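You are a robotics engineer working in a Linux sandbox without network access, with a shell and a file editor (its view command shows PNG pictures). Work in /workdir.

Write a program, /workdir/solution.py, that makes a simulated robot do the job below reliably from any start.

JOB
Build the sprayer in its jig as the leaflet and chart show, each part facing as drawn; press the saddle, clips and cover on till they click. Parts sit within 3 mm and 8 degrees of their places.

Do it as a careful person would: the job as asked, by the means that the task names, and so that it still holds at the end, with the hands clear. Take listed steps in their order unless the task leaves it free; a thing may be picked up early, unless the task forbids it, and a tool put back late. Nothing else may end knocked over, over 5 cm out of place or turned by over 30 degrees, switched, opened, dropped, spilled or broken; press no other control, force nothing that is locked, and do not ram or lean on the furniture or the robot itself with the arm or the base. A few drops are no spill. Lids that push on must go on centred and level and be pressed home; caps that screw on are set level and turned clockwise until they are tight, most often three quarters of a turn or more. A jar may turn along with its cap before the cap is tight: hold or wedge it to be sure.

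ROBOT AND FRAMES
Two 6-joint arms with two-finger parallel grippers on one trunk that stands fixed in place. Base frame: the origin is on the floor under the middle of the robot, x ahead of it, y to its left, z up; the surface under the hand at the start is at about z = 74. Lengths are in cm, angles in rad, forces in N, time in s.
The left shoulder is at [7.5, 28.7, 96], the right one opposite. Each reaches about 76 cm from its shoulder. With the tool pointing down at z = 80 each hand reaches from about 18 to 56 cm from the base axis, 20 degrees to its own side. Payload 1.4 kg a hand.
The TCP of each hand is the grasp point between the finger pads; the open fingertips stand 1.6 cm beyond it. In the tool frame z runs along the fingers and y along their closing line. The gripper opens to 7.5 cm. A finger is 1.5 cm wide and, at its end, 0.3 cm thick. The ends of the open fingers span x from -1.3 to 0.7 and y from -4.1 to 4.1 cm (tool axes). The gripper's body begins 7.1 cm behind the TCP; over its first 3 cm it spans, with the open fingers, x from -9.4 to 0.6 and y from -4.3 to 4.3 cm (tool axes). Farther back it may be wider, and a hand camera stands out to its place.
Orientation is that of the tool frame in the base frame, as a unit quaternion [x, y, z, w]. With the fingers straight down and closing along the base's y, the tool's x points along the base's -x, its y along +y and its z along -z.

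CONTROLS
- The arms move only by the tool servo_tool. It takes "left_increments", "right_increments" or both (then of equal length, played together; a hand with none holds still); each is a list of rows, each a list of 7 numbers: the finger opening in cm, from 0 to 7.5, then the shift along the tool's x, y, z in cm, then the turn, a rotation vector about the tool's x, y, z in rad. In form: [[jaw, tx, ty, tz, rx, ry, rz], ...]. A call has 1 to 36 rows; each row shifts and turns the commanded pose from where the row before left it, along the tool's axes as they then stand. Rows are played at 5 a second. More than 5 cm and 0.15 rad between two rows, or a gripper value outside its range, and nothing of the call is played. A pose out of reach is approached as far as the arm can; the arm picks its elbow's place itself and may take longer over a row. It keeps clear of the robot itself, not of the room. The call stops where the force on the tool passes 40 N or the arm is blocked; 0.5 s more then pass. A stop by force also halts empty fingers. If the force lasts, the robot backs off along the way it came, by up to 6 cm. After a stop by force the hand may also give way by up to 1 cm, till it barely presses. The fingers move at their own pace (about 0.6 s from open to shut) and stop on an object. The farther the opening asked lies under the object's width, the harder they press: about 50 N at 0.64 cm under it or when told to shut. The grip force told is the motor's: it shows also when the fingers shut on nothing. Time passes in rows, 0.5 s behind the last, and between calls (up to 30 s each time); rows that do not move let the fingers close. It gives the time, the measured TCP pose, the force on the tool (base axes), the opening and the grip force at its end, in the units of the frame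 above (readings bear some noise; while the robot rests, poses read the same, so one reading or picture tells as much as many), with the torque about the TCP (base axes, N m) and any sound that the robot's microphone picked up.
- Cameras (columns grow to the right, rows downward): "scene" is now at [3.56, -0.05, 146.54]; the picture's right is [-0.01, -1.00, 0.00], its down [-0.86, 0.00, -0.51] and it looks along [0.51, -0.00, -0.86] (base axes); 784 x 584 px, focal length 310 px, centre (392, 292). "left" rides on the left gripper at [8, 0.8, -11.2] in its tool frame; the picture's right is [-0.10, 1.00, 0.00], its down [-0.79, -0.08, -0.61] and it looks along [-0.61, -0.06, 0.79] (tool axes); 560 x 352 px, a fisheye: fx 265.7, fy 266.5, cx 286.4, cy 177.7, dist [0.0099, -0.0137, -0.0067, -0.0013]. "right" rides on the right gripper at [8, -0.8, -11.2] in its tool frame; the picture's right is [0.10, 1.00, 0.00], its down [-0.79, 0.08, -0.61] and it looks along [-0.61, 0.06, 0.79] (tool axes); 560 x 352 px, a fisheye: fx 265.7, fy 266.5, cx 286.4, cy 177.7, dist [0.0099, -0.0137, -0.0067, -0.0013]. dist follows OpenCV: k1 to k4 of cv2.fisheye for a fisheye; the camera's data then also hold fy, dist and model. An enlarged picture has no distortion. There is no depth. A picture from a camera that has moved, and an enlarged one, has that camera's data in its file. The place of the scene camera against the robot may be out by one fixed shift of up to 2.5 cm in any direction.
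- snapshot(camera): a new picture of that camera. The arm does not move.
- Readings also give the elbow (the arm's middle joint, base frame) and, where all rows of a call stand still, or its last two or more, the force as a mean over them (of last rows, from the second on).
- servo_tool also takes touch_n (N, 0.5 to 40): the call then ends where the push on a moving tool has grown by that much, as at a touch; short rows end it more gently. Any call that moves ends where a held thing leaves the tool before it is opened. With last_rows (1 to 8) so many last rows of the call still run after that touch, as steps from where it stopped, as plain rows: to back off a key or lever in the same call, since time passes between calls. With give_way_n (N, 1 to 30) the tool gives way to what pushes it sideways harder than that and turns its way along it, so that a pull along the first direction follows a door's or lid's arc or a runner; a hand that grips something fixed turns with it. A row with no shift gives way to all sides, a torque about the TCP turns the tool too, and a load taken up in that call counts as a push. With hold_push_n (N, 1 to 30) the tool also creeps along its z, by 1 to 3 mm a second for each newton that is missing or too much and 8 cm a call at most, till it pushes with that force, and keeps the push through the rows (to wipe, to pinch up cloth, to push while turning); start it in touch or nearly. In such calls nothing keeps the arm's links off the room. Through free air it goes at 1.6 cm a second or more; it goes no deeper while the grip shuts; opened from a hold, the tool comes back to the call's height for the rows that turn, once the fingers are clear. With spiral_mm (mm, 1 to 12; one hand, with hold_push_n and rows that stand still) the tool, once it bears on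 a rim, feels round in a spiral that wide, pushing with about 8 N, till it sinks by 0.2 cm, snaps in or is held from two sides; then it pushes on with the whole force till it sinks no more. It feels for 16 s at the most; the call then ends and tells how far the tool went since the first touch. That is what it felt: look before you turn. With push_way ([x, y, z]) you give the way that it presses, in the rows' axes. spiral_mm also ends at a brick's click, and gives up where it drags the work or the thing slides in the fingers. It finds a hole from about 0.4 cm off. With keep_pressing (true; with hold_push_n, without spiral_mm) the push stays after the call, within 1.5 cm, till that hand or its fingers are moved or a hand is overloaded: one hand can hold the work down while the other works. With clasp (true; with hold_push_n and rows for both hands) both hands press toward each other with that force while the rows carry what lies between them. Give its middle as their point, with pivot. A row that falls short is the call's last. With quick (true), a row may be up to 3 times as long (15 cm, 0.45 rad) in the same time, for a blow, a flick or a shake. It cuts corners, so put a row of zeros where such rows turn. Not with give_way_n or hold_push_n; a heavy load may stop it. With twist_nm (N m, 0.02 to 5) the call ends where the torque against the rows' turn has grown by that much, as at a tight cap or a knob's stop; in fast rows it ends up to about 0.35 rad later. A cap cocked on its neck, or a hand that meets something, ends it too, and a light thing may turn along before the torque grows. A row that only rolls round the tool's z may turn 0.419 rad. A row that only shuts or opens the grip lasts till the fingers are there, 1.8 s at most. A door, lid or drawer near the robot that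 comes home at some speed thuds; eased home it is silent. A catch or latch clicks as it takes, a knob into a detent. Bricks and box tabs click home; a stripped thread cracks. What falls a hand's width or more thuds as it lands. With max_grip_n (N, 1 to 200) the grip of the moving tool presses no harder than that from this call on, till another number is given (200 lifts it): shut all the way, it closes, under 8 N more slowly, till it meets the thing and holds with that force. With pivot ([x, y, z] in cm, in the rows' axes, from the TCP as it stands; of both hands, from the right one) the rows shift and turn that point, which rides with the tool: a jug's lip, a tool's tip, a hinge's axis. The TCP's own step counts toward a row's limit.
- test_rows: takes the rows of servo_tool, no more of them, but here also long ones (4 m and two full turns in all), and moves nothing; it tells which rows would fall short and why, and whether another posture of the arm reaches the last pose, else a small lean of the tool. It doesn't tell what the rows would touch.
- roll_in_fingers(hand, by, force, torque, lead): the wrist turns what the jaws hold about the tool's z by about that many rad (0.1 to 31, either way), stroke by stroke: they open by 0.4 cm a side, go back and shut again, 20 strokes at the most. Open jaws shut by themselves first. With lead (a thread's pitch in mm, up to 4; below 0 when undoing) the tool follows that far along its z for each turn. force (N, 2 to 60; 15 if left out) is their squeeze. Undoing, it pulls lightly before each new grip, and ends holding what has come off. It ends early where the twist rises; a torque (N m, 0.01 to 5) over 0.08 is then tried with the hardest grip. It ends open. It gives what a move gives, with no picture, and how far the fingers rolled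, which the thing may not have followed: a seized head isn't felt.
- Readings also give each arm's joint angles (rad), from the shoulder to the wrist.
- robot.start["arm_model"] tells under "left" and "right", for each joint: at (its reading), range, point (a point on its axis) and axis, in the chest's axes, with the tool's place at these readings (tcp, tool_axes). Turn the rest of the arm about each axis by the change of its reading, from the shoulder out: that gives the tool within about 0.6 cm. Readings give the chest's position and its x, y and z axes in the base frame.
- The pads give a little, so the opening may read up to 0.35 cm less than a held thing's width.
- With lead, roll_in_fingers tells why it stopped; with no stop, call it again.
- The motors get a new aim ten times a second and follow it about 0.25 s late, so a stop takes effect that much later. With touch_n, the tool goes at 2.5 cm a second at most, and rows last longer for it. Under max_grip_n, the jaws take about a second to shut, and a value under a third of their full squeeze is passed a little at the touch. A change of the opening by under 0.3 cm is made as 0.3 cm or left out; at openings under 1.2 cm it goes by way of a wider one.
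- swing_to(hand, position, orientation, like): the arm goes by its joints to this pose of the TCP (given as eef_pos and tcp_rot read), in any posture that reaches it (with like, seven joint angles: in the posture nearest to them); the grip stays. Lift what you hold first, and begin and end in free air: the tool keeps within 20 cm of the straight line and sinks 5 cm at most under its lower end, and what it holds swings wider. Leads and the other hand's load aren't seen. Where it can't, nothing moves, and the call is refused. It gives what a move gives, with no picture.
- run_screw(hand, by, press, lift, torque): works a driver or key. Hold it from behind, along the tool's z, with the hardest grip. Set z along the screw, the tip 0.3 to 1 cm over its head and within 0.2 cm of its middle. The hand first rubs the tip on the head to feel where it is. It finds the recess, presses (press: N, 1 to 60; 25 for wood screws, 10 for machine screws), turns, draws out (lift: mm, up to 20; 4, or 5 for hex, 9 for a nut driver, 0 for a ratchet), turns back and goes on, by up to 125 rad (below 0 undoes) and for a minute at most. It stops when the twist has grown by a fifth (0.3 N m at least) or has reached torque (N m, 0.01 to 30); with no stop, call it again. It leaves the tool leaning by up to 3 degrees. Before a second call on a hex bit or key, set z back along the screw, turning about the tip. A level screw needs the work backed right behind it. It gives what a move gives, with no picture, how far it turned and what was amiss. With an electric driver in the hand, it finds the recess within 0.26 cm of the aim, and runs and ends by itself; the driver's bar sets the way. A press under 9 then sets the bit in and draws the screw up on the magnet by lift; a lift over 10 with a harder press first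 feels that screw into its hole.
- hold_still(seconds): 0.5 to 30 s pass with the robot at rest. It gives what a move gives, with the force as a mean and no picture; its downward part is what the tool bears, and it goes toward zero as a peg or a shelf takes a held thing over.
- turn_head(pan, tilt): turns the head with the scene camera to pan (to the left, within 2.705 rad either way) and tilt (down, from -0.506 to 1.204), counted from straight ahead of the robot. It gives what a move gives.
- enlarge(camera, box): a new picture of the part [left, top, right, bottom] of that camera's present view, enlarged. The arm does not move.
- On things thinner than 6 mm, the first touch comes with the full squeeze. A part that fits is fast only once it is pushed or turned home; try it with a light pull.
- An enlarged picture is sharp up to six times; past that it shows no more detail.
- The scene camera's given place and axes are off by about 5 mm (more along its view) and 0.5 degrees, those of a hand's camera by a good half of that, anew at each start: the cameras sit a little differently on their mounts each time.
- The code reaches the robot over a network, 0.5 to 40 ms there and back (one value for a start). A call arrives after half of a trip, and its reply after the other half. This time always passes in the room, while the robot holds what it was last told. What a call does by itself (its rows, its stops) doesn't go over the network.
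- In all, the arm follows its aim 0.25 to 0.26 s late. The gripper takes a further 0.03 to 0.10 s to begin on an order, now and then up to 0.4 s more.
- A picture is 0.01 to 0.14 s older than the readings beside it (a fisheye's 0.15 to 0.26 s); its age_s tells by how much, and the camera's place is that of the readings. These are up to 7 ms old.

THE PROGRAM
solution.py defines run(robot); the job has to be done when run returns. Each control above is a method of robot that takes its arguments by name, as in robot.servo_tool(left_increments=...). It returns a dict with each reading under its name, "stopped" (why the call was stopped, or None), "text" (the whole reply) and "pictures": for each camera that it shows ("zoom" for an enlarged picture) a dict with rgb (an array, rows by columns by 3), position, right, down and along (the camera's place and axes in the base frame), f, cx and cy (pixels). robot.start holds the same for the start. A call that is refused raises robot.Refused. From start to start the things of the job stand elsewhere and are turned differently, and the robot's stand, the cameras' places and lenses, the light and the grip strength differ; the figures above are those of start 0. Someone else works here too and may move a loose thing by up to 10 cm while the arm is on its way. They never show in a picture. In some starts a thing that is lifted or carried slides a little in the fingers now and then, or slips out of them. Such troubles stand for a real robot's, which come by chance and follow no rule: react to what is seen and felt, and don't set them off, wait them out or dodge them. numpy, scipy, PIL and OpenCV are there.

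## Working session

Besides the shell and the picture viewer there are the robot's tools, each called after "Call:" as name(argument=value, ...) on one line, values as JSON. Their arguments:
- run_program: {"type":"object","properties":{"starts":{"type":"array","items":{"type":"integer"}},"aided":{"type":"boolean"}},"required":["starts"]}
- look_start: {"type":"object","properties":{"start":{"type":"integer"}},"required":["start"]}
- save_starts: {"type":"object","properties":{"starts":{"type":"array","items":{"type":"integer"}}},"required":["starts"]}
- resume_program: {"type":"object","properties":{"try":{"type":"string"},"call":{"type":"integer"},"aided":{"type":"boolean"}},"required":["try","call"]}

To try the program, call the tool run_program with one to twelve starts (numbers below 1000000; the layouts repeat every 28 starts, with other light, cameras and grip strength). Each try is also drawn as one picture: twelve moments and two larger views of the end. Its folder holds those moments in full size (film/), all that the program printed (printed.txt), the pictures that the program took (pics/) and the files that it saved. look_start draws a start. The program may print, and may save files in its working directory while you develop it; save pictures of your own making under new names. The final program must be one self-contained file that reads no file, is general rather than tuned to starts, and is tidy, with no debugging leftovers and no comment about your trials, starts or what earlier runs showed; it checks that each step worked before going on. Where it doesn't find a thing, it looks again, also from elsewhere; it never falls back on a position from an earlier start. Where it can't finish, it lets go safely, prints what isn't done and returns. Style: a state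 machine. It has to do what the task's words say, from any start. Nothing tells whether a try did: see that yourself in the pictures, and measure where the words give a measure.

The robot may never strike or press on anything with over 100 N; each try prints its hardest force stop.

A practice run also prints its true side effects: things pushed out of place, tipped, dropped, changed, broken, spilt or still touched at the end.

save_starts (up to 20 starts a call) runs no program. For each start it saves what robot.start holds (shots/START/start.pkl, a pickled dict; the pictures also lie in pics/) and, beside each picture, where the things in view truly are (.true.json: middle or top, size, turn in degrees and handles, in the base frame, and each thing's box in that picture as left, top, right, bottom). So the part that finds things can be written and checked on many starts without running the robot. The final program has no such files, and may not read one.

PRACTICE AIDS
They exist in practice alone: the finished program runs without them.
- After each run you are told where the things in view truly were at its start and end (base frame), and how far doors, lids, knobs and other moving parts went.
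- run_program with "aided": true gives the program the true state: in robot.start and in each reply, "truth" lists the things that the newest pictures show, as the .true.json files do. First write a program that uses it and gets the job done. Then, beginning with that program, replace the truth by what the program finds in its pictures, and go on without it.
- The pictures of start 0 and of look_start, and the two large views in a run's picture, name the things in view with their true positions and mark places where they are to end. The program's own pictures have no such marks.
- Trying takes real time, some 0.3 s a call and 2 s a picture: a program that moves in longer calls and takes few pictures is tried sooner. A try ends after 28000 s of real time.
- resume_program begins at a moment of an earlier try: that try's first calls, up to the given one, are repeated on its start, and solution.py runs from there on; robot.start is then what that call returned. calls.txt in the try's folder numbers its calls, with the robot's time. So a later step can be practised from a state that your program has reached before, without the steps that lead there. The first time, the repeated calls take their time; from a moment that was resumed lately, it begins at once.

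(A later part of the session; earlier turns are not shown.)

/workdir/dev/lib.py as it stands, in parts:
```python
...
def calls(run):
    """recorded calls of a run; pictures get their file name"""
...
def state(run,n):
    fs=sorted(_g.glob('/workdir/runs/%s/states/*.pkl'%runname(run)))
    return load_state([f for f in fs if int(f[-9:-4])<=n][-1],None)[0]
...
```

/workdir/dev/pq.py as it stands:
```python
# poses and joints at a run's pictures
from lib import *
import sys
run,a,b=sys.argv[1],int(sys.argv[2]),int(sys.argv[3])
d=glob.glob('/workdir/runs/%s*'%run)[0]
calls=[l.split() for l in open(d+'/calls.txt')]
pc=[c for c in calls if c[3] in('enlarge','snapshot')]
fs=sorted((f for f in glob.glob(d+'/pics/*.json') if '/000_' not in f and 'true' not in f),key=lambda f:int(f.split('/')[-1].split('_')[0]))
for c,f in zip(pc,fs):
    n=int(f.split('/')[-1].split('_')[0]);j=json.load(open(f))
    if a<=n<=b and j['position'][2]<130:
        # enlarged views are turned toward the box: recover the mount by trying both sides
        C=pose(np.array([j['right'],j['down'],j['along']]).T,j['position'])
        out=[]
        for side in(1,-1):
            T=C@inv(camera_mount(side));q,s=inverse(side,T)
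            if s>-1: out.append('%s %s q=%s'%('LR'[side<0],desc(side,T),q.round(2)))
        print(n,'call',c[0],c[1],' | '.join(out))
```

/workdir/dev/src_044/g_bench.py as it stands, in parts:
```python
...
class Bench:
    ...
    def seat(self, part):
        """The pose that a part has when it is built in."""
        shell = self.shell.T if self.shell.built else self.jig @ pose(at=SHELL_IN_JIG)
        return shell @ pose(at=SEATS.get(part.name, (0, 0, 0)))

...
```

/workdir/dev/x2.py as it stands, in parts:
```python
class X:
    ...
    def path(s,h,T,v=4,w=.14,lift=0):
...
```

View /tmp/a.png

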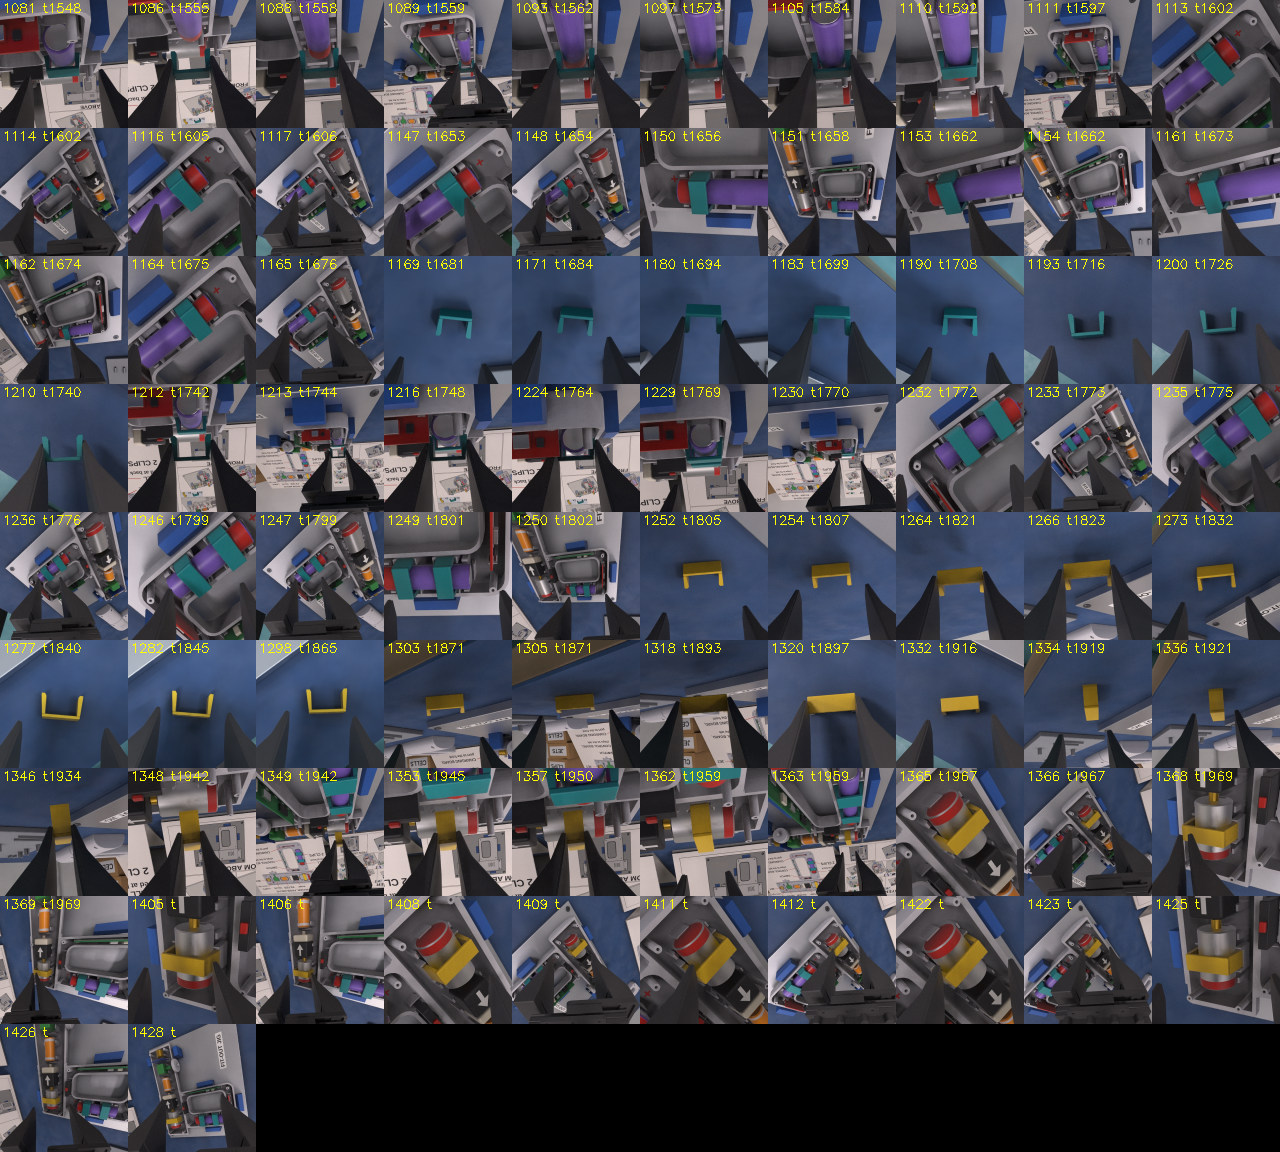

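```bash
cd /workdir; sed -n 1,400p src/h_plan.py
```

```text
# ---------------------------------------------------------------- ways to hold a part

Grips = namedtuple('Grips', 'T width cost')
TIP, WIDE_OPEN = FINGER[0, 0], 7.5
FINGER_CORNERS = np.array([(x, share * outer, z, share) for z, back, front, _, outer in FINGER[:4]
                           for x in (back, front) for share in (0, 1)])


def patch_points(patches):
    grids = [np.meshgrid(*(np.linspace(lo, hi, 1 + round((hi - lo) / 0.14)) for lo, hi in patch)) for patch in patches]
    return np.vstack([np.stack(grid, -1).reshape(-1, 2) for grid in grids])


def under_finger(x, z, grow):
    """Whether points lie within a finger's outline, grown by so much."""
    return (z < TIP + grow) & (x < finger_at(z, 2) + grow) & (x > finger_at(z, 1) - 1.3 * grow)


def finger_places(kind, face, own, weight, width):
    """Good places (x, z, cost) of the TCP on a face; all points are given along the tool's axes."""
    step = 0.8 if kind.large else 0.35
    sideways = np.arange(math.floor(face[:, 0].min() / step), face[:, 0].max() / step + 1.5) * step
    depths = np.arange(face[:, 2].min() + 0.26, min(face[:, 2].max() + 0.8, face[:, 2].min() + 5.5), 0.2) - TIP
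    x0, z0 = (a.reshape(-1, 1) for a in np.meshgrid(sideways, depths))
    x, z = face[:, 0] - x0, face[:, 2] - z0
    touch, sure = under_finger(x, z, 0) & (z > -1), under_finger(x, z, -0.22) & (z > -1)
    count = np.maximum(touch.sum(1), 1)
    middle = touch @ face[:, ::2] / count[:, None]
    size = np.sqrt(np.maximum(touch @ (face[:, ::2] ** 2).sum(1) / count - (middle ** 2).sum(1), 1e-4))
    lever = np.linalg.norm(middle - weight[::2], axis=1)
    cost = (0.35 / size + 1.2 * (1 - sure.sum(1) / count) ** 2 + 0.25 * np.abs(middle[:, 1] - z0[:, 0] - 1.0)
            + (0.12 * (lever + abs(weight[1])) if kind.large else 0.5 * lever))
    cost += 0.6 * (width < 0.3) * np.maximum(0, 2.2 - x.max(1))
    rows = np.flatnonzero((sure.sum(1) > 1) & (size > 0.17))
    aside = np.abs(own[:, 1]) - width / 2
    near = (aside > 0.03) & (aside < 3.2)
    x, z = own[near, 0] - x0[rows], own[near, 2] - z0[rows]
    beside = aside[near] < finger_at(z, 4) + 0.55
    cost[rows] += 1.0 * (under_finger(x, z, 0.5) & beside).any(1)
    rows = rows[~(under_finger(x, z, 0.28) & beside).any(1)]
    rows = rows[np.argsort(cost[rows])]
    rows = rows[cost[rows] < cost[rows].min(initial=9) + 1.6]
    return [(x0[k, 0], z0[k, 0], cost[k]) for depth in depths for k in rows[z0[rows, 0] == depth][:4]]


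def nips_of(kind):
    """Grips for a board that lies flat: the fingertips reach only just to two of its edges."""
    normal, tips = np.eye(3)[kind.flat_axis], np.array([(x, 0, TIP) for x in FINGER[0, 1:3]])
    for (along, across), face, flip, pitch, place in itertools.product(
            itertools.permutations(np.delete(np.eye(3), kind.flat_axis, 0)), (1, -1), (1, -1),
            np.arange(-7, 8) * np.pi / 24, (-0.7, 0, 0.7)):
        y, z = flip * along, face * math.cos(pitch) * normal + math.sin(pitch) * across
        rot = np.c_[np.cross(y, z), y, z]
        depths = tips @ rot.T @ normal * face
        foremost = rot @ tips[depths > depths.max() - 0.01].mean(0)
        yield pose(rot, place * across - 0.08 * face * normal - foremost), 2 * kind.body.hi @ along, 5.5 + abs(place)


@functools.cache
def grips_of(kind):
    """Tool poses in the part's frame that hold it, their widths, and a cost that is low for firm ones."""
    found = list(nips_of(kind)) if kind.thin else []
    for pad, flip, pitch in itertools.product(kind.pads, (1, -1), np.arange(48) * np.pi / 24):
        u, v = np.delete(np.eye(3), pad.axis, 0)
        y, z = flip * np.eye(3)[pad.axis], math.cos(pitch) * u + math.sin(pitch) * v
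        if kind.large and z[2] > -0.6:
            continue
        rot, width = np.c_[np.cross(y, z), y, z], pad.span[1] - pad.span[0]
        centre = np.eye(3)[pad.axis] * sum(pad.span) / 2
        points = patch_points(pad.patches) @ [u, v] + centre, skin_points(kind.body), kind.weight_at
        by_edges = kind.thin and width > 1
        for x, depth, cost in finger_places(kind, *((p - centre) @ rot for p in points), width):
            found.append((pose(rot, centre + rot @ (x, 0, depth)), width, cost + 2.5 * by_edges))
    return Grips(*map(np.array, zip(*found)))


def finger_cloud(width, spare, points=FINGER_POINTS):
    """Points over the room that both fingers need to open from a width by so much a side."""
    y = width / 2 + points[:, 1] + spare * points[:, 3]
    return np.vstack([np.c_[points[:, 0], way * y, points[:, 2]] for way in (-1, 1)])


def crowding(relief, points, levels):
    """For each set of points: infinite where the first margin isn't kept, else a cost for the others."""
    cost = np.where(relief.sunk(points, levels[0][0]) > -levels[0][1], np.inf, 0)
    rows = np.flatnonzero(cost == 0)
    for margin, weight in levels[1:]:
        cost[rows] += weight * np.clip(relief.sunk(points[rows], margin) / margin + 1, 0, 1)
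    return cost


def in_chunks(rows):
    return np.array_split(rows, 1 + len(rows) // 1000)


def posture_cost(side, tools, relief):
    """How awkward tool poses are for an arm: its reach, its joints' ends, its camera's view, room for its body."""
    q, slack = inverse(side, tools)
    margin = np.minimum(q - JOINT_LO, JOINT_HI - (0, 0, 0, 0.12, 0, 0) - q).min(-1)
    camera_height = tools[:, 2, :3] @ camera_mount(side)[:3, 3]
    cost = (np.where((slack > 0.7) & (margin > 0.09), 0, np.inf) + 0.45 * np.maximum(0, 3.2 - slack) ** 2
            + 12 * np.maximum(0, 0.35 - margin) ** 2 + 1.5 * (1 + tools[:, 2, 2]) + 3 * tools[:, 2, 1] ** 2
            + 0.2 * np.maximum(0, 6.5 - camera_height) + 0.06 * np.maximum(0, -side * tools[:, 1, 3] - 8))
    for rows in in_chunks(np.flatnonzero(np.isfinite(cost))):
        cost[rows] += crowding(relief, apply(tools[rows], BODY_POINTS[side]), [(0.5, 0.4), (1.5, 1.2)])
    return cost


def finger_cost(tools, widths, spare, relief, points=FINGER_POINTS):
    """How crowded the fingers are in these tool poses."""
    cost = np.zeros(len(tools))
    for width in np.unique(widths):
        rows = np.flatnonzero(widths == width)
        cost[rows] = crowding(relief, apply(tools[rows], finger_cloud(width, spare, FINGER_CORNERS[:8])), [(0, 0.05)])
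        for chunk in in_chunks(rows[cost[rows] == 0]):
            cloud = apply(tools[chunk], finger_cloud(width, spare, points))
            cost[chunk] = crowding(relief, cloud, [(0, 0.05), (0.2, 2.0), (0.5, 0.6)])
    return cost


# ---------------------------------------------------------------- planning a part's way to its seat

Move = namedtuple('Move', 'side grip width target stop cost rough', defaults=[False])
ARMS = (1, -1)
PICK_SPARE, RELEASE_SPARE, PRESS_GAP = 0.4, 0.22, 0.45
REGRIP_COST, GOOD_ENOUGH = 3.0, 7.0
LEAN, SWEEPS = 10 * DEG, (7.0, 4.0)


def least(values, groups, count):
    """The least of the values in each numbered group, along the last axis."""
    out = np.full(values.shape[:-1] + (count,), np.inf)
    for row, source in zip(out.reshape(-1, count), values.reshape(len(out.reshape(-1, count)), -1)):
        np.minimum.at(row, groups, source)
    return out


class Place:
    """Poses of a part that would all do, each at an extra cost, and the wanted grips that come from above."""

    def __init__(self, kind, poses, extras=0.0, wanted=True):
        grips, ups = grips_of(kind), poses[:, 2, :3].T
        fit = (grips.T[:, :3, 2] @ ups < -0.55) & (np.abs(grips.T[:, :3, 1] @ ups) < 0.72)
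        self.grip, self.variant = np.nonzero(fit & np.reshape(wanted, (-1, 1)))
        self.poses, self.count = poses, len(grips.T)
        self.tools, self.widths = poses[self.variant] @ grips.T[self.grip], grips.width[self.grip]
        self.entries = np.tile(np.broadcast_to(extras, len(poses))[self.variant], (2, 1))

    def rate(self, relief, spare):
        """The cost of holding the part here, by arm and grip."""
        self.entries += [posture_cost(side, self.tools, relief) for side in ARMS]
        rows = np.flatnonzero(np.isfinite(self.entries).any(0))
        self.entries[:, rows] += finger_cost(self.tools[rows], self.widths[rows], spare, relief)
        return least(self.entries, self.grip, self.count)

    def pose_for(self, arm, grip):
        rows = np.flatnonzero(self.grip == grip)
        return self.poses[self.variant[rows[self.entries[arm, rows].argmin()]]]


class Stand(Place):
    """A way to lie on a level surface, to be tried quickly at many stations; like grips are tried as one."""

    def __init__(self, kind, poses, extras, spare):
        super().__init__(kind, poses, extras)
        self.extras = extras
        room = finger_cost(shifted(self.tools, TABLE_Z * EZ), self.widths, spare, Relief(), FINGER_CORNERS)
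        rows = np.flatnonzero(np.isfinite(room))
        self.grip, self.own = self.grip[rows], self.entries[0, rows] + room[rows]
        looks = np.rint(np.c_[self.tools[rows, :3, 1] * 9, self.tools[rows, :3, 2] * 12, self.tools[rows, :2, 3] / 3])
        _, first, self.group = np.unique(looks, axis=0, return_index=True, return_inverse=True)
        self.tools, self.group = self.tools[rows[first]], self.group.ravel()
        self.variant = self.widths = self.entries = None

    def postures(self, arm, groups, stations, relief):
        tools = (stations[:, None] @ self.tools[groups]).reshape(-1, 4, 4)
        return posture_cost(ARMS[arm], tools, relief).reshape(len(stations), len(groups))

    def by_station(self, grip_costs, stations, relief):
        """The least cost at each station, given what each arm and grip costs elsewhere."""
        best = np.full(len(stations), np.inf)
        for arm, costs in enumerate(least(self.own + grip_costs[:, self.grip], self.group, len(self.tools))):
            groups = np.flatnonzero(np.isfinite(costs))
            groups = groups[np.argsort(costs[groups])[:200]]
            best = np.minimum(best, (self.postures(arm, groups, stations, relief) + costs[groups]).min(1, initial=np.inf))
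        return best

    def by_grip(self, station_costs, stations, relief):
        """The least cost of each arm and grip, given what each station costs afterwards."""
        rows = np.argsort(station_costs)[:80]
        groups = np.arange(len(self.tools))
        costs = np.array([(self.postures(arm, groups, stations[rows], relief) + station_costs[rows, None]).min(0, initial=np.inf)
                          for arm in (0, 1)])
        return least(self.own + costs[:, self.group], self.grip, self.count)


@functools.lru_cache(2)
def stands_of(kind):
    """For each steady way to lie: how the part may be put down so, and how taken up."""
    stands = []
    for lie in kind.lies:
        rest = kind.lying(lie)
        corners, weight = apply(rest, kind.body.corners), apply(rest, kind.weight_at)
        foot = cv2.convexHull(corners[corners[:, 2] < 0.03, :2].astype(np.float32))
        footing = cv2.pointPolygonTest(foot, tuple(weight[:2].tolist()), True) / weight[2]
        rolls = kind.round_axis is not None and abs(lie[2, kind.round_axis]) < 0.5
        if footing > 0.25 or rolls or kind.large or kind.on_its_face(rest):
            leans = [np.eye(3)] + [spin(axis, way * 0.2) for axis in (0, 1) for way in (-1, 1)
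                                   if footing > 0.5 and kind.round_axis is None and not kind.large]
            put = np.concatenate([kind.lying(lean @ lie) @ kind.twins for lean in leans])
            extras = np.repeat([0.0] + [1.2] * (len(leans) - 1), len(kind.twins)) + 1.0 * (footing < 0.4 and not rolls)
            stands.append((Stand(kind, put, extras, PICK_SPARE), Stand(kind, rest @ kind.twins, 0.0, PICK_SPARE)))
    return [(put, take) for put, take in stands if len(put.tools) and len(take.tools)]


def stations_for(kind, bench, relief, parking):
    """Frames on free level spots, turned every way; for parking, away from the jig."""
    step, far, wide = (3.0, 74, 60) if kind.large else (1.0, 62, 50)
    spots = np.stack(np.meshgrid(np.arange(24, far, step), np.arange(-wide, wide, step), TABLE_Z), -1).reshape(-1, 3)
    turns = pose(rz(np.arange(24) * np.pi / 12))
    if kind.large:
        stations = (pose(at=spots)[:, None] @ turns).reshape(-1, 4, 4)
        feet = apply(stations, skin_points(kind.solid)[::12])
        free = (relief.under(feet, 1.5).max(1) < TABLE_Z + 0.1) & (bench.on_table(feet).min(1) > 1)
        return stations[np.random.default_rng(0).permutation(np.flatnonzero(free))[:500]]
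    radius = round(kind.reach + 1.2, 1)
    spots[:, 2] = relief.under(spots, radius)
    free = (spots[:, 2] - relief.under(spots, -radius) < 0.1) & (spots[:, 2] < TABLE_Z + 1.1)
    free &= bench.on_table(spots) > radius + 1.5
    if parking:
        free &= (np.abs(apply(inv(bench.jig), spots)[:, :2]) > (11.3 + radius, 13.1 + radius)).any(1)
    spots = spots[free]
    merit = (sum(2.0 * (relief.under(spots, radius + more) < spots[:, 2] + 1.1) for more in (1.5, 3.0))
             - 0.12 * np.abs(spots[:, 0] - 38) - 0.04 * np.abs(spots[:, 1]))
    chosen = []
    for spot in spots[np.argsort(-merit)]:
        if len(chosen) < 10 and all(norm(spot - other) > 8 for other in chosen):
            chosen.append(spot)
    return (pose(at=np.reshape(chosen, (-1, 1, 3))) @ turns).reshape(-1, 4, 4)


def seat_place(part, bench):
    """Where the hand may let go of a part: in its seat, or a little above it."""
    kind, seat = part.kind, bench.seat(part)
    rises = 0.15 * np.arange(1 if kind.large else 5 if kind is JET else 3)
    poses = np.concatenate([shifted(seat, (rise + 0.2 * (kind in ARCHES)) * EZ) @ kind.twins for rise in rises])
    return Place(kind, poses, np.repeat(5 * rises, len(kind.twins)))


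def leaning_poses(kind, jig):
    """Poses in which a board leans with one end on a block of the jig, facing either way."""
    poses, height = [], kind.body.hi[2]
    for (_, face, way, span), facing in itertools.product(BLOCKS[:2], (0, np.pi)):
        gap = 0.1 + (min(BLOCK_HEIGHT, 2 * height) - height) * LEAN
        rot = rx(way * LEAN) @ rz(facing + np.pi / 2 * (kind is CHARGER))
        poses.append(jig @ pose(rot, (span[0] + 0.8 - kind.body.hi.max(), face + way * (BLOCK_THICKNESS + gap), height)))
    return poses


def plan_move(part, bench, start, before=(), aside=False):
    """The next move of a part toward its seat, by way of free spots if need be; None if there is none.

    start is what it costs to take the part, by arm and grip. With aside, the part is not seated by this move.
    With before, these parts are to be built in first, and the part only gets out of their way.
    """
    kind, grips = part.kind, grips_of(part.kind)
    now = bench.relief([part])
    later = bench.relief([part, *before], before) if before else now
    if not np.isfinite(start).any():
        return None

    def cheapest(place, costs, stop):
        arm, grip = np.unravel_index((start + costs).argmin(), start.shape)
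        total = start[arm, grip] + costs[arm, grip]
        if not np.isfinite(total):
            return []
        target = place.pose_for(arm, grip)
        idle = stop == 'table' and not aside and sum(kind.apart(target, part.T)) < 1
        return [] if idle else [Move(ARMS[arm], grips.T[grip], grips.width[grip], target, stop, total)]

    seat = seat_place(part, bench)
    onward = direct = seat.rate(later, RELEASE_SPARE) + 9.0 * (kind.thin & (grips.width > 1))
    moves = [] if before or aside else cheapest(seat, onward, 'seat')
    if moves and moves[0].cost < GOOD_ENOUGH:
        return moves[0]
    for T in leaning_poses(kind, bench.jig) if kind.thin and not before else ():
        block = Place(kind, T[None])
        holding = block.rate(now, PICK_SPARE)
        costs = holding + (holding + grips.cost + direct).min() + REGRIP_COST
        moves += cheapest(block, costs, 'block')
        onward = np.minimum(onward, costs)
    both = bench.relief([part], before) if before else now
    stations = stations_for(kind, bench, both, bool(before))
    for _ in range(3 if len(stations) else 0):
        onward = onward + grips.cost + REGRIP_COST
        ahead = [(put, take, take.by_station(onward, stations, later)) for put, take in stands_of(kind)]
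        ahead = [entry for entry in ahead if np.isfinite(entry[2]).any()]
        trials = []
        for put, take, rest in ahead:
            rows = np.flatnonzero(np.isfinite(rest))
            totals = put.by_station(start, stations[rows], now) + rest[rows]
            trials += [(total, stations[k], put, take) for total, k in zip(totals, rows) if np.isfinite(total)]
        tried = []
        for total, station, put, take in sorted(trials, key=lambda trial: trial[0]):
            if len(tried) > 11 or total > min([move.cost for move in moves], default=np.inf) - 0.3:
                break
            if sum(norm(station[:3, 3] - other[:3, 3]) < 1 for other in tried) < 3:
                tried.append(station)
                leaving = Place(kind, station @ take.poses, wanted=np.isfinite(onward).any(0))
                arriving = Place(kind, station @ put.poses, put.extras, np.isfinite(start).any(0))
                rest = (leaving.rate(later, PICK_SPARE) + onward).min()
                moves += cheapest(arriving, arriving.rate(now, PICK_SPARE) + rest, 'table')
        if moves or not ahead:
            break
        onward = np.min([put.by_grip(rest, stations, later) for put, _, rest in ahead], 0)
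    return min(moves, key=lambda move: move.cost, default=None)


def unlike(A, B):
    """How far poses are from others, with a radian counted as 2 cm."""
    change = inv(A) @ B
    angle = np.arccos(np.clip((np.trace(change[..., :3, :3], axis1=-2, axis2=-1) - 1) / 2, -1, 1))
    return np.linalg.norm(change[..., :3, 3], axis=-1) + 2 * angle


def grip_gaps(kind, grip):
    """How unlike this grip each known one is, for each twin of the part."""
    return unlike(grips_of(kind).T, (kind.twins @ grip)[:, None])


def pick_costs(part, relief):
    """The ways to take a loose part where it lies, and their cost by arm and grip."""
    lift = part.kind.on_its_face(part.T) * np.clip(relief.sunk(apply(part.T, part.kind.body.corners), -0.4) + 0.08, 0, 0.5)
    source = Place(part.kind, shifted(part.T, lift * EZ) @ part.kind.twins)
    return source, source.rate(relief, PICK_SPARE) + grips_of(part.kind).cost


def must_move_early(part, bench, before):
    """Whether a part lies where the shell is to go, or will be hard to get at once those before it are built in."""
    room = Relief([(SHELL.solid, bench.seat(bench.shell))])
    if (room.under(apply(part.T, part.solid.corners), 2.5) > TABLE_Z + 0.1).any():
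        return True
    if part.kind.thin or room.under(part.T[:3, 3], 16) < TABLE_Z + 0.1:
        return False
    later = pick_costs(part, bench.relief([part, *before], before))[1].min()
    return later > 5 and later >= pick_costs(part, bench.relief([part]))[1].min() + 1.5


def fetching_grips(part):
    """Tool poses whose pads lie over the middle of a part, however it is turned, their widths and their costs."""
    body = part.kind.body
    corners, middle = apply(part.T, body.corners), apply(part.T, body.middle)
    yaw, tilt, overlap, rise = (a.ravel() for a in np.meshgrid(
        np.arange(48) * np.pi / 24, np.arange(-21, 58, 3) * DEG, (0.3, 0.45, 0.6),
        np.arange(0, min(0.5, np.ptp(corners[:, 2]) / 2 - 0.1), 0.15)))
    rots = rz(yaw) @ ry(-tilt) @ DOWN
    spans = (corners - middle) @ rots[:, :, 1].T
    widths = np.round(np.ptp(spans, axis=0) + 0.2, 1)
    on_pad = np.c_[np.sign(tilt) * (FINGER[0, 2] - overlap), -(spans.max(0) + spans.min(0)) / 2, TIP - overlap]
    tools = pose(rots, middle + rise[:, None] * EZ - (rots @ on_pad[..., None])[..., 0])
    along = np.abs(rots[:, :, 1] @ part.T[:3, :3]).clip(0, 1)
    if part.kind.round_axis is not None:
        along = np.c_[along[:, part.kind.round_axis], np.sqrt(1 - along[:, part.kind.round_axis] ** 2)]
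    skew = np.arccos(along.max(1))
    costs = 2 * skew * widths + 4 * rise - 5 * overlap + 3
    return tools, widths, np.where((widths < WIDE_OPEN - 0.3) & (skew < 0.5), costs, np.inf)


def plan_fetch(part, bench, before):
    """A move that takes a part across its middle and sets it down on a free spot."""
    kind, relief = part.kind, bench.relief([part])
    tools, widths, own = fetching_grips(part)
    rows = np.flatnonzero(np.isfinite(own))
    own[rows] += finger_cost(tools[rows], widths[rows], PICK_SPARE, relief)
    tools, widths, own = (a[np.isfinite(own)] for a in (tools, widths, own))
    foot = np.r_[part.middle()[:2], apply(part.T, kind.body.corners)[:, 2].min()]
    stations = stations_for(kind, bench, bench.relief([part], before), True)
    targets, moves = stations @ shifted(part.T, -foot), []
    for side in ARMS if len(stations) else ():
        costs = own + posture_cost(side, tools, relief)
        for other, grip in part.failures:
            costs += 2.0 * (other == side) * np.clip(1.5 - unlike(tools, part.T @ grip), 0, 1)
        for k in np.argsort(costs)[:min(12, np.isfinite(costs).sum())]:
            grip = inv(part.T) @ tools[k]
            there = (posture_cost(side, targets @ grip, relief) + np.linspace(0, 2, len(targets))
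                     + finger_cost(targets @ grip, widths[[k] * len(targets)], PICK_SPARE, relief))
            moves.append(Move(side, grip, widths[k], targets[there.argmin()], 'table', costs[k] + there.min(), True))
    return min((move for move in moves if np.isfinite(move.cost)), key=lambda move: move.cost, default=None)


def plan_pick(part, bench, before):
    """The pose in which a loose part is taken and its next move; grips like those that failed are avoided."""
    kind, grips = part.kind, grips_of(part.kind)
    source, start = pick_costs(part, bench.relief([part]))
    for side, grip in part.failures:
        start[ARMS.index(side)] += 2.0 * np.clip(1.5 - grip_gaps(kind, grip).min(0), 0, 1)
    move = plan_move(part, bench, start, before)
    if move is None:
```

```bash
cd /workdir; sed -n 400,500p src/h_plan.py; cat dev/t_cov.py; grep -n "COVER = " -B3 -A14 src/e_models.py
```

```text
    if move is None:
        return part.T, None if kind.large else plan_fetch(part, bench, before)
    return source.pose_for(ARMS.index(move.side), np.abs(grips.T - move.grip).sum((1, 2)).argmin()), move


def plan_put_down(part, bench, side, grip):
    """A move that lays aside a part that is already held, and the twin of the part that it is meant for."""
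    gaps = grip_gaps(part.kind, grip)
    start = np.full((2, gaps.shape[1]), np.inf)
    start[ARMS.index(side)] = np.where(gaps.min(0) < gaps.min() + 0.6, 10 * gaps.min(0), np.inf)
    move = plan_move(part, bench, start, aside=True)
    return move and part.kind.nearest_twin(inv(grip), inv(move.grip)), move


# ---------------------------------------------------------------- postures for looking, pressing and sweeping

def tool_turns(side, point):
    """Many ways to turn a hand that works at a point, with its fingers more or less down."""
    heading = math.atan2(*(point - shoulder(side))[1::-1])
    tilt, roll, yaw = (a.ravel() * DEG for a in np.meshgrid(np.arange(-30, 66, 5), (-20, 0, 20), np.arange(-105, 106, 15)))
    return rz(heading) @ ry(-tilt) @ rx(roll) @ rz(yaw) @ DOWN


def plan_view(point, relief, distance, sides, earlier=(), faces=np.zeros((1, 3))):
    """An arm and a pose from which its camera looks freely down at a point.

    The line of sight is unlike the earlier ones, and shows one of the faces that have these normals.
    """
    options = []
    for side in sides:
        rots, mount = tool_turns(side, point), camera_mount(side)
        rays = rots @ mount[:3, :3] @ unit((0, -0.2, 1))
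        eyes = point - distance * rays
        tools = pose(rots, eyes - rots @ mount[:3, 3])
        line = point - rays[:, None] * np.arange(1.5, 9, 0.3)[:, None]
        cost = posture_cost(side, tools, relief) + 5 * rays[:, 2] + 4 * np.clip(relief.sunk(line, 0.3) + 0.5, 0, 1.5)
        cost += crowding(relief, apply(tools, finger_cloud(4, 0, FINGER_CORNERS)), [(1.2, 1.5)])
        cost += sum(7 * np.clip(1 - np.linalg.norm(rays - ray, axis=1) / 0.9, 0, 1) for ray in earlier)
        cost -= 6 * np.clip(-rays @ faces.T, 0, 0.6).max(1)
        options.append((cost.min() + 1.5 * (side != sides[0]), side, tools[cost.argmin()]))
    cost, side, tool = min(options, key=lambda option: option[0])
    return (side, tool) if np.isfinite(cost) else None


def plan_press(point, relief, across, tried):
    """An arm and a pose in which its fingertips stand on a point and pressing twists its wrist least.

    Tips that bear on both sides of the point, in the direction across, are preferred, and so are poses unlike those tried.
    """
    options, tips = [], finger_cloud(PRESS_GAP, 0, FINGER_CORNERS[:4])
    yaw, tilt = (a.ravel() * DEG for a in np.meshgrid(np.arange(0, 360, 15), np.arange(-30, 46, 5)))
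    for side in ARMS:
        rots = np.concatenate([tool_turns(side, point), rz(yaw) @ ry(-tilt) @ DOWN])
        corners = tips @ np.swapaxes(rots, 1, 2)
        bearing = np.exp(-(corners[..., 2:] - corners[..., 2:].min(1, keepdims=True)) / 0.08)
        bearing /= bearing.sum(1, keepdims=True)
        offsets = (corners * bearing).sum(1)
        stance = np.sqrt((((corners - offsets[:, None]) @ across) ** 2 * bearing[..., 0]).sum(1))
        offsets[:, 2] = corners[..., 2].min(1)
        tools = pose(rots, point - offsets)
        _, joints, axes = chain(side, inverse(side, tools)[0])
        levers = np.linalg.norm(np.cross(axes, point - joints)[:, 3:, 2], axis=1)
        cost = (posture_cost(side, tools, relief) + 0.25 * levers - 10 * np.minimum(stance, 0.35)
                + finger_cost(shifted(tools, 0.3 * EZ), np.full(len(tools), PRESS_GAP), 0, relief))
        for hand, tool in tried:
            cost += 4 * (hand == side) * np.exp(-((tools - tool)[:, :3] ** 2).sum((1, 2)) / 1.5)
        options.append((cost.min(), side, tools[cost.argmin()]))
    cost, side, tool = min(options, key=lambda option: option[0])
    return (side, tool) if np.isfinite(cost) else None


def plan_sweep(part, bench):
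    """An arm and the two poses between which its fingertips sweep a part that no grip reaches to a better place."""
    relief, around, middle = bench.relief(), bench.relief([part]), part.middle()
    corners, fingers = apply(part.T, part.solid.corners), finger_cloud(PRESS_GAP, 0)
    options = [(np.inf, None)]
    for side, way, length in itertools.product(ARMS, rz(np.arange(24) * np.pi / 12)[:, :, 0], SWEEPS):
        path = np.linspace(0, length, 13)[:, None] * way
        hindrance = np.maximum(around.sunk(corners + path[:, None], -0.4), 0)
        nearer = way @ unit(shoulder(side) - middle) > 0.1
        if not nearer or hindrance.max() > hindrance[0] + 0.4 or bench.on_table(middle + path[-1]) < 2:
            continue
        rots = tool_turns(side, middle)
        afterwards = 0.5 * norm(middle + path[-1] - shoulder(side)) + 0.5 * around.sunk(corners + path[-1], 1.5)
        for behind in np.arange(0, part.kind.reach + 0.6, 0.5):
            tools = pose(rots, middle - behind * way - TIP * rots[:, :, 2])
            tools = tools[inverse(side, shifted(tools, 2 * EZ))[1] > 0]
            lift = np.maximum(0, relief.sunk(apply(tools, fingers), 0.1))
            tools = shifted(tools, lift[:, None] * EZ)
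            cost = afterwards + 2 * lift + posture_cost(side, tools, relief)
            cost += 5 * np.maximum(0, tools[:, 2, 3] + TIP * tools[:, 2, 2] - corners[:, 2].max() + 0.5)
            rows = np.argsort(cost)[:min(40, np.isfinite(cost).sum())]
            for k in [k for k in rows if around.sunk(apply(shifted(tools[k], path), fingers), 0.1).max() < 0][:3]:
                swept = shifted(tools[k], path)
                options.append((cost[k] + posture_cost(side, swept, around).mean(), (side, swept[0], swept[-1])))
    return min(options, key=lambda option: option[0])[1]
from lib import *
import sys,os
rng=np.random.default_rng(1)
runs=[r for r in sorted(os.listdir('/workdir/runs')) if r[:3] in('033','034','035','036')]
seen=set()
for run in runs:
    lay=int(run.split('start')[1])%28
    if lay in seen: continue
    ns=[int(l.split()[0]) for l in open(f'/workdir/runs/{run}/log.txt') if 'plan vented cover' in l]
    if not ns: continue
    seen.add(lay)
    j=state(run,ns[0]); b=j.bench; p=b.parts[-1]; T0=p.T
    for q in b.parts: vars(q).setdefault('confirmed',False)
    now=b.relief([p]); res=[]
    for trial in range(8):
        for _ in range(200):
            a=rng.uniform(0,6.28); T=moved(T0,np.r_[rng.uniform(4,10)*np.array([math.cos(a),math.sin(a)]),0,0,0,rng.uniform(-.6,.6)],p.middle()) if trial else T0
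            feet=apply(T,skin_points(p.solid)[::12])
            if not trial or (now.under(feet,.3).max()<TABLE_Z+.1 and b.on_table(feet).min()>0): break
        else: continue
        p.T=T; n=None
        for k in range(6):
            src,m=plan_pick(p,b,())
            if m is None: break
            if m.stop=='seat': n=k;break
            p.T=m.target
        res.append(n if n is not None else ('X',k,T[:2,3].round(),round(math.degrees(math.atan2(T[1,0],T[0,0])))))
        p.T=T0
    print(lay,T0[:2,3].round(),round(math.degrees(math.atan2(T0[1,0],T0[0,0]))),res,flush=True)
312-ARCHES = CLIP, SADDLE
313-JET_DIP = pose(rx(6.5 * DEG), (0, -0.04, -0.04))
314-SHELL = Kind(shell_solid(), 'grey', handle_pads((-1.6, 0)), entry=2.1, weight_at=(3.0, 1.7, -1.0))
315:COVER = Kind(cover_solid(), 'white', handle_pads((0, 1.68)), entry=1.17, snaps=True, weight_at=(3.0, 1.7, 1.3),
316-             press_at=[(2.0, 1.0, 1.94), (BARREL, -6.0, 2.53), (BARREL, 6.0, 2.75), (-8.2, 4.0, 1.94)])
317-
318-LEAFLET = [('lower shell', SHELL), ('water pump', PUMP), ('pump motor', MOTOR), ('inlet valve', VALVE),
319-           ('inline filter', FILTER), ('brass jet', JET), ('lamp board', LAMP), ('trigger switch', SWITCH),
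320-           ('battery cell', CELL), ('charging board', CHARGER), ('control board', CONTROL),
321-           ('far cell clip', CLIP), ('near cell clip', CLIP), ('motor saddle', SADDLE), ('vented cover', COVER)]
322-
323-TABLE = Solid([box((-100, 200), (-200, 200), (TABLE_Z - 4, TABLE_Z), 'table', sharp=False)])
324-JIG = jig_solid()
325-KITTING_BOARDS = {
326-    1: kitting_board([(0, (2.6, 8.05), 1.12, 1.45, 0.5), (0, (2.6, -8.5), 0.82, 1.1, 0.4),
327-                      (0, (-2.6, -3.0), 0.75, 0.56, 0.4)], [(1, (-2.6, 2.5), 1.45)]),
328-    -1: kitting_board([(1, (0, 9.8), 0.82, 2.3, 0.4), (0, (2.6, -8.5), 0.38, 1.0, 0.8)],
329-                      [(1, (0, 4.6), 3.2), (0, (2.6, -1.5), 1.7)])}
```

```bash
cd /workdir; cat src/g_bench.py
```

```text
# ---------------------------------------------------------------- what is believed of the bench

ROBOT_FRONT, ROBOT_PLATE_Z = 19.5, 91.0


class Part:
    """One part of the sprayer: where it is, if that is known, and whether it is built in."""

    def __init__(self, name, kind):
        self.name, self.kind, self.solid = name, kind, kind.solid
        self.T, self.last_seen, self.measured, self.confirmed = None, None, False, False
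        self.built, self.clicked, self.stays = False, False, False
        self.failures, self.presses = [], []

    def middle(self):
        return apply(self.T, self.solid.middle)

    def lose(self):
        self.T, self.last_seen = None, self.last_seen if self.T is None else self.middle()
        self.measured = self.confirmed = False


class Bench:
    """The jig, the kitting boards, the parts, and what stands behind them."""

    def __init__(self):
        self.parts = [Part(name, kind) for name, kind in LEAFLET]
        self.shell = self.parts[0]
        self.jig, self.boards = None, {}
        self.scene_camera, self.ghosts = None, []
        self.top, self.walls = None, Relief().height
        self.walls[:round((ROBOT_FRONT - Relief.LOW[0]) / Relief.CELL)] = ROBOT_PLATE_Z

    def seat(self, part):
        """The pose that a part has when it is built in."""
        shell = self.shell.T if self.shell.built else self.jig @ pose(at=SHELL_IN_JIG)
        return shell @ pose(at=SEATS.get(part.name, (0, 0, 0)))

    def rest(self, part):
        """How a part comes to rest in its seat: the jet has only one rib under it, and dips its nose."""
        return self.seat(part) @ JET_DIP if part.kind is JET else self.seat(part)

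    def astray(self, part, T):
        """The shift and the turn of a pose from the part's rest; the jet's dip leaves it less room to turn sideways."""
        rest = self.rest(part)
        error = twist_between(rest, part.kind.nearest_twin(T, rest), rest[:3, 3])
        return error[:3], error[3:] * ((0.6, 0.6, 1.5) if part.kind is JET else 1)

    def things(self, but=()):
        return ([(JIG, self.jig)] * (self.jig is not None) + [(KITTING_BOARDS[side], T) for side, T in self.boards.items()]
                + [(p.solid, p.T) for p in self.parts if p.T is not None and p not in but])

    def backdrop(self, but=()):
        return [(TABLE, pose())] + self.things(but)

    def relief(self, but=(), built=()):
        """The height of everything, with some parts left out and some as if they were built in."""
        relief = Relief(self.things(but) + [(p.solid, self.seat(p)) for p in built])
        np.maximum(relief.height, self.walls, out=relief.height)
        return relief

    def work(self):
        """The jig with all that is built in it, as one solid in the jig's frame."""
        return Solid(JIG.pieces + [piece.placed(inv(self.jig) @ part.T)
                                   for part in self.parts if part.built for piece in part.solid.pieces])

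    def follow_shell(self, view):
        """Shifts the shell, and all that is in it, to where a hand's camera sees it in the jig."""
        hand, pivot, fits = view.others[-1], self.shell.T[:3, 3], []
        for solid, T, info, search in ((SHELL.solid, self.shell.T, spread(0.4, 0.012), 0.8),
                                       (JIG, self.jig, spread((0.2, 0.2, 0.02), (0.001, 0.001, 0.01)), 0.3)):
            view.others = [thing for thing in self.backdrop() if thing[0] is not solid] + [hand]
            fits.append(fit_pose(solid, T, [view], info, 0.25, pivot, search))
            change = T @ inv(fits[-1].T)
            view.T = change @ view.T
        note('SHELL', fits[0].score, fits[1].score, twist_between(self.shell.T, change @ self.shell.T, pivot) / (1, 1, 1, DEG, DEG, DEG))  #dev
        for part in self.parts:
            if part.built and min(fit.score for fit in fits) > 0.45:
                part.T = change @ part.T

    def unseated(self, view):
        """The small parts that count as built in, but which a hand's camera doesn't show in their seats."""
        hand, parts = view.others[-1], []
        for part in self.parts:
            if part.built and not part.kind.large:
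                view.others = self.backdrop([part]) + [hand]
                fit = fit_pose(part.solid, part.T, [view], spread((0.3, 0.3, 0.1), (0.03, 0.03, 0.12)), 0.3, search=0.3)
                shift, angle = map(norm, self.astray(part, fit.T))
                parts += [part] * bool(fit.score < (0.22 if part.kind is CELL else 0.32) or shift > 0.25 or angle > 7 * DEG)
        return parts

    def ground(self):
        """What a small part can come to lie on."""
        plates = [(Solid(KITTING_BOARDS[side].pieces[:1]), T) for side, T in self.boards.items()]
        return Relief([(JIG, self.jig)] + plates + [(p.solid, p.T) for p in self.parts
                                                    if p.T is not None and (p.kind.large or p.built)])

    def on_table(self, points):
        """How far inside the table's free top each point lies."""
        index = np.rint((points[..., :2] - Relief.LOW) / Plan.CELL).astype(int)
        index = np.clip(index, 0, np.array(self.top.shape) - 1)
        return self.top[index[..., 0], index[..., 1]]

    def find_jig(self, view):
        """Finds the jig in the scene camera's view and takes it as the measure of level and height."""
        plan = Plan(view)
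        fits = plan.find(JIG, TABLE_Z + PLATE, np.arange(-30, 31, 5) * DEG, np.zeros(plan.table.shape, bool),
                         [(TABLE, pose())], spread((2, 2, 1.5), (0.01, 0.01, 0.06)))
        if not fits or fits[0].score < 0.4:
            return False
        seen = fits[0].T
        jig = moved(seen, np.r_[0, 0, 0, rotvec(aligning(seen[:3, 2], EZ))], view.T[:3, 3])
        self.jig = shifted(jig, EZ * (TABLE_Z + PLATE - jig[2, 3]))
        self.scene_camera = inv(seen) @ view.T
        return True

    def find_large(self, view):
        """Finds the loose large things and the free part of the table's top."""
        plan = Plan(view)
        self.boards = {}
        loose = [p for p in self.parts if p.kind.large and not p.built]
        for part in loose:
            part.T = None
        taken = plan.cover(np.zeros(plan.table.shape, np.uint8), JIG, self.jig)

        def best_fits(solid):
            fits = plan.find(solid, TABLE_Z - solid.lo[2], np.arange(0, 360, 6) * DEG, taken,
                             self.backdrop(), spread((1.5, 1.5, 0.3), (0.03, 0.03, 0.06)))
            return [fit._replace(T=settled(solid, fit.T, view.T[:3, 3], Relief())) for fit in fits[:1] if fit.score > 0.55]

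        for part in loose[::-1]:
            for fit in best_fits(part.solid):
                part.T = fit.T
                plan.cover(taken, part.solid, fit.T)
        for _ in KITTING_BOARDS:
            options = [(fit, side) for side, solid in KITTING_BOARDS.items() if side not in self.boards for fit in best_fits(solid)]
            if options:
                fit, side = max(options, key=lambda option: option[0].score)
                level = pose(aligning(fit.T[:3, 2], EZ) @ fit.T[:3, :3], (*fit.T[:2, 3], TABLE_Z + 0.8))
                self.boards[side] = fit_pose(KITTING_BOARDS[side], level, [view.around(level[:3, 3], 16)],
                                             spread((1, 1, 0.01), (1e-3, 1e-3, 0.03))).T
                plan.cover(taken, KITTING_BOARDS[side], fit.T)
        if self.top is None:
            self.outline(plan.table | (taken > 0), plan)

    def find_fallen(self, view, part):
        """Looks for a large part that doesn't lie flat on the table: where it juts out over it, and on the jig."""
        plan, yaws = Plan(view, TABLE_Z + 4), np.arange(0, 360, 10) * DEG
        taken = (self.top < 0).astype(np.uint8)
        for solid, T in self.things():
            plan.cover(taken, solid, T)
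        view.others = self.backdrop()
        starts = plan.guesses(part.solid, plan.level, yaws, taken, 20, True) + list(self.jig @ pose(rz(yaws)))
        fit = find_fallen(part.kind, starts, view, self.ground())
        note('FALLEN', fit.score, fit.T[:3, 3], angle_between(fit.T[:3, 2], EZ) / DEG)  #dev
        part.T = fit.T if fit.score > 0.5 else None

    def outline(self, free, plan):
        """Takes the free top from a map of it; what borders on it at the back is kept clear of."""
        free = cv2.morphologyEx(free.astype(np.uint8), cv2.MORPH_CLOSE, np.ones((5, 5)))
        free = cv2.morphologyEx(free, cv2.MORPH_OPEN, np.ones((7, 7)))
        edge = max(cv2.findContours(free, cv2.RETR_EXTERNAL, cv2.CHAIN_APPROX_SIMPLE)[0], key=cv2.contourArea)
        free = cv2.drawContours(np.zeros_like(free), [edge], -1, 1, cv2.FILLED)
        free = cv2.morphologyEx(free, cv2.MORPH_CLOSE, np.ones((17, 17)))
        inside, outside = (cv2.distanceTransform(mask, cv2.DIST_L2, 3) * plan.CELL for mask in (free, 1 - free))
        behind = outside * (plan.x[:, None] > 55)
        self.top = inside - outside - 10 * behind
        walls = (TABLE_Z + np.minimum(4 * behind, 30)).astype(np.float32)
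        self.walls = np.maximum(self.walls, cv2.resize(walls, self.walls.shape[::-1]))

    def find_small(self, view, parts):
        """Looks for these lost small parts in a view, on the table and then along its edge."""
        view.others = self.backdrop()
        slots = {kind: self.boards[side] @ pose(at=place) for kind, (side, place) in SLOTS.items() if side in self.boards}
        for where in (lambda points: self.on_table(points) > 0, lambda points: abs(self.on_table(points) + 1) < 1.5):
            parts = [part for part in parts if part.T is None]
            known = [(p.solid, p.T) for p in self.parts if p.T is not None and not p.kind.large]
            found = find_parts([part.kind for part in parts], view, self.ground(), where, known, self.ghosts, slots)
            for part, seen in zip(parts, found):
                part.T = seen and seen.T

    def survey(self, view):
        """Finds the loose things in the scene camera's view; parts that are still where they were are kept."""
        view.T = self.jig @ self.scene_camera
        self.find_large(view)
        small = [p for p in self.parts if not p.kind.large and not p.built and not p.measured]
        for part in small:
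            if part.T is not None:
                close = view.around(part.T[:3, 3], 2 * part.kind.reach + 1)
                close.others = self.backdrop([part])
                if fit_pose(part.solid, part.T, [close], spread(0.4, 0.03), 0.3, search=0.8, most=300).score < 0.5:
                    part.lose()
        for part in self.parts:
            if part.kind.large and part.T is None:
                self.find_fallen(view, part)
        self.find_small(view, [part for part in small if part.T is None])

    def dismiss(self, part):
        """Forgets where a part was believed to be, and trusts the like of that sighting less."""
        self.ghosts.append((part.kind, part.T[:3, 3]))
        part.lose()

    def in_shell(self, part):
        """Whether a part lies in or on the shell in the jig."""
        if part is self.shell or not self.shell.built:
            return False
        points = apply(part.T, part.solid.corners if part.kind.large else part.kind.weight_at[None])
        return any((Relief([(SHELL.solid, self.shell.T)]).under(points, 0.2) > TABLE_Z) & (points[:, 2] > TABLE_Z + 2.5))
```

```bash
cd /workdir/dev; ls ../runs | grep -E "start(20|48|76|104|12|40|68|96)$"; cat > t_132.py <<'EOF'
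from lib import *
import os
for run in sorted(os.listdir('/workdir/runs')):
    if int(run.split('start')[1])%28!=20 or not os.path.exists(f'/workdir/runs/{run}/log.txt'): continue
    ns=[int(l.split()[0]) for l in open(f'/workdir/runs/{run}/log.txt') if 'plan vented cover' in l]
    print(run,ns)
EOF
python3 t_132.py; python3 pq.py 045_start132 1425 1450;  tail -32 ../runs/045_start132/calls.txt | tr '\n' ';'
```

```text
027_start12
029_start40
032_start68
035_start20
036_start48
039_start76
035_start20 []
036_start48 [1052, 1063, 1072]
039_start76 [996, 1009, 1029, 1054]
1425 call 1366 1967.1 L [64.33 14.11 82.61] t25 az-25 r23 sl2.7 q=[0.16 1.09 0.9  0.74 1.46 1.68]
1426 call 1367 1967.1 L [64.33 14.11 82.61] t25 az-25 r23 sl2.7 q=[0.16 1.09 0.9  0.74 1.46 1.68]
1428 call 1369 1969.8 L [57.00 9.84 89.41] t32 az-74 r16 sl3.3 q=[0.16 0.95 0.96 0.97 1.07 1.54]
1358 1953.7 s servo_tool;1359 1955.0 s servo_tool;1360 1955.9 s servo_tool;1361 1957.7 s servo_tool;1362 1959.0 s servo_tool;1363 1959.0 s enlarge;1364 1959.1 s enlarge;1365 1967.0 s servo_tool;1366 1967.1 s enlarge;1367 1967.1 s enlarge;1368 1969.8 s servo_tool;1369 1969.8 s enlarge;1370 1975.4 s servo_tool;1371 1976.8 s servo_tool;1372 1976.8 s snapshot;1373 1976.8 s enlarge;1374 1976.9 s enlarge;1375 1976.9 s enlarge;1376 1977.0 s enlarge;1377 1977.0 s enlarge;1378 1977.1 s enlarge;1379 1977.1 s enlarge;1380 1977.2 s enlarge;1381 1982.6 s snapshot;1382 1982.6 s enlarge;1383 1982.7 s enlarge;1384 1982.7 s enlarge;1385 1982.7 s enlarge;1386 1982.8 s enlarge;1387 1982.8 s enlarge;1388 1982.9 s enlarge;1389 1982.9 s enlarge;
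```

```bash
cd /workdir/dev; grep -A2 "plan vented cover" ../runs/039_start76/log.txt | cut -c1-170; cat > t_132.py <<'EOF'
from lib import *
j=state('039_start76',996);b=j.bench;p=b.parts[-1]
for q in b.parts: vars(q).setdefault('confirmed',False)
print(p.T, b.jig[:3,3], b.seat(p))
import json
print([ (x['name'],x['centre'],x.get('turn')) for x in (calls('039_start76')[0][2].get('truth') or []) if 'cover' in x['name']])
EOF
python3 t_132.py; ls ../shots | head -50 | tr '\n' ' '
```

```text
996 t=1540 real=1993 plan vented cover
    R w3.6 c29.1 [72.99 -33.17 76.36] t52 az7 r0 sl2.6 -> [61.99 -41.85 76.31] t52 az-75 r0 sl2.9 table
996 t=1540 real=1995 approach vented cover
--
1009 t=1551 real=2017 plan vented cover
    R w3.6 c27.9 [72.98 -33.17 76.36] t52 az7 r0 sl2.6 -> [61.99 -41.85 76.31] t52 az-75 r0 sl2.9 table
1009 t=1551 real=2018 approach vented cover
--
1029 t=1595 real=2054 plan vented cover
    R w2.0 c17.5 [66.62 -47.79 76.23] t52 az14 r0 sl4.3 -> [62.94 -43.02 76.26] t53 az-75 r0 sl2.1 table
1029 t=1595 real=2054 approach vented cover
--
1054 t=1637 real=2091 plan vented cover
    R w1.5 c6.1 [67.83 -45.10 75.98] t51 az15 r0 sl4.0 -> [58.89 5.15 80.03] t53 az-3 r0 sl3.3 seat
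1054 t=1637 real=2091 approach vented cover
[[ -0.992   0.127   0.006  71.086]
 [ -0.127  -0.992   0.001 -25.845]
 [  0.006   0.001   1.     74.051]
 [  0.      0.      0.      1.   ]] [62.696  4.047 75.   ] [[ 0.999  0.045 -0.002 62.776]
 [-0.045  0.999  0.002  4.067]
 [ 0.002 -0.002  1.    78.001]
 [ 0.     0.     0.     1.   ]]
[]
0 1 10 11 12 13 14 15 16 17 18 19 2 3 4 5 6 7 8 9 
```

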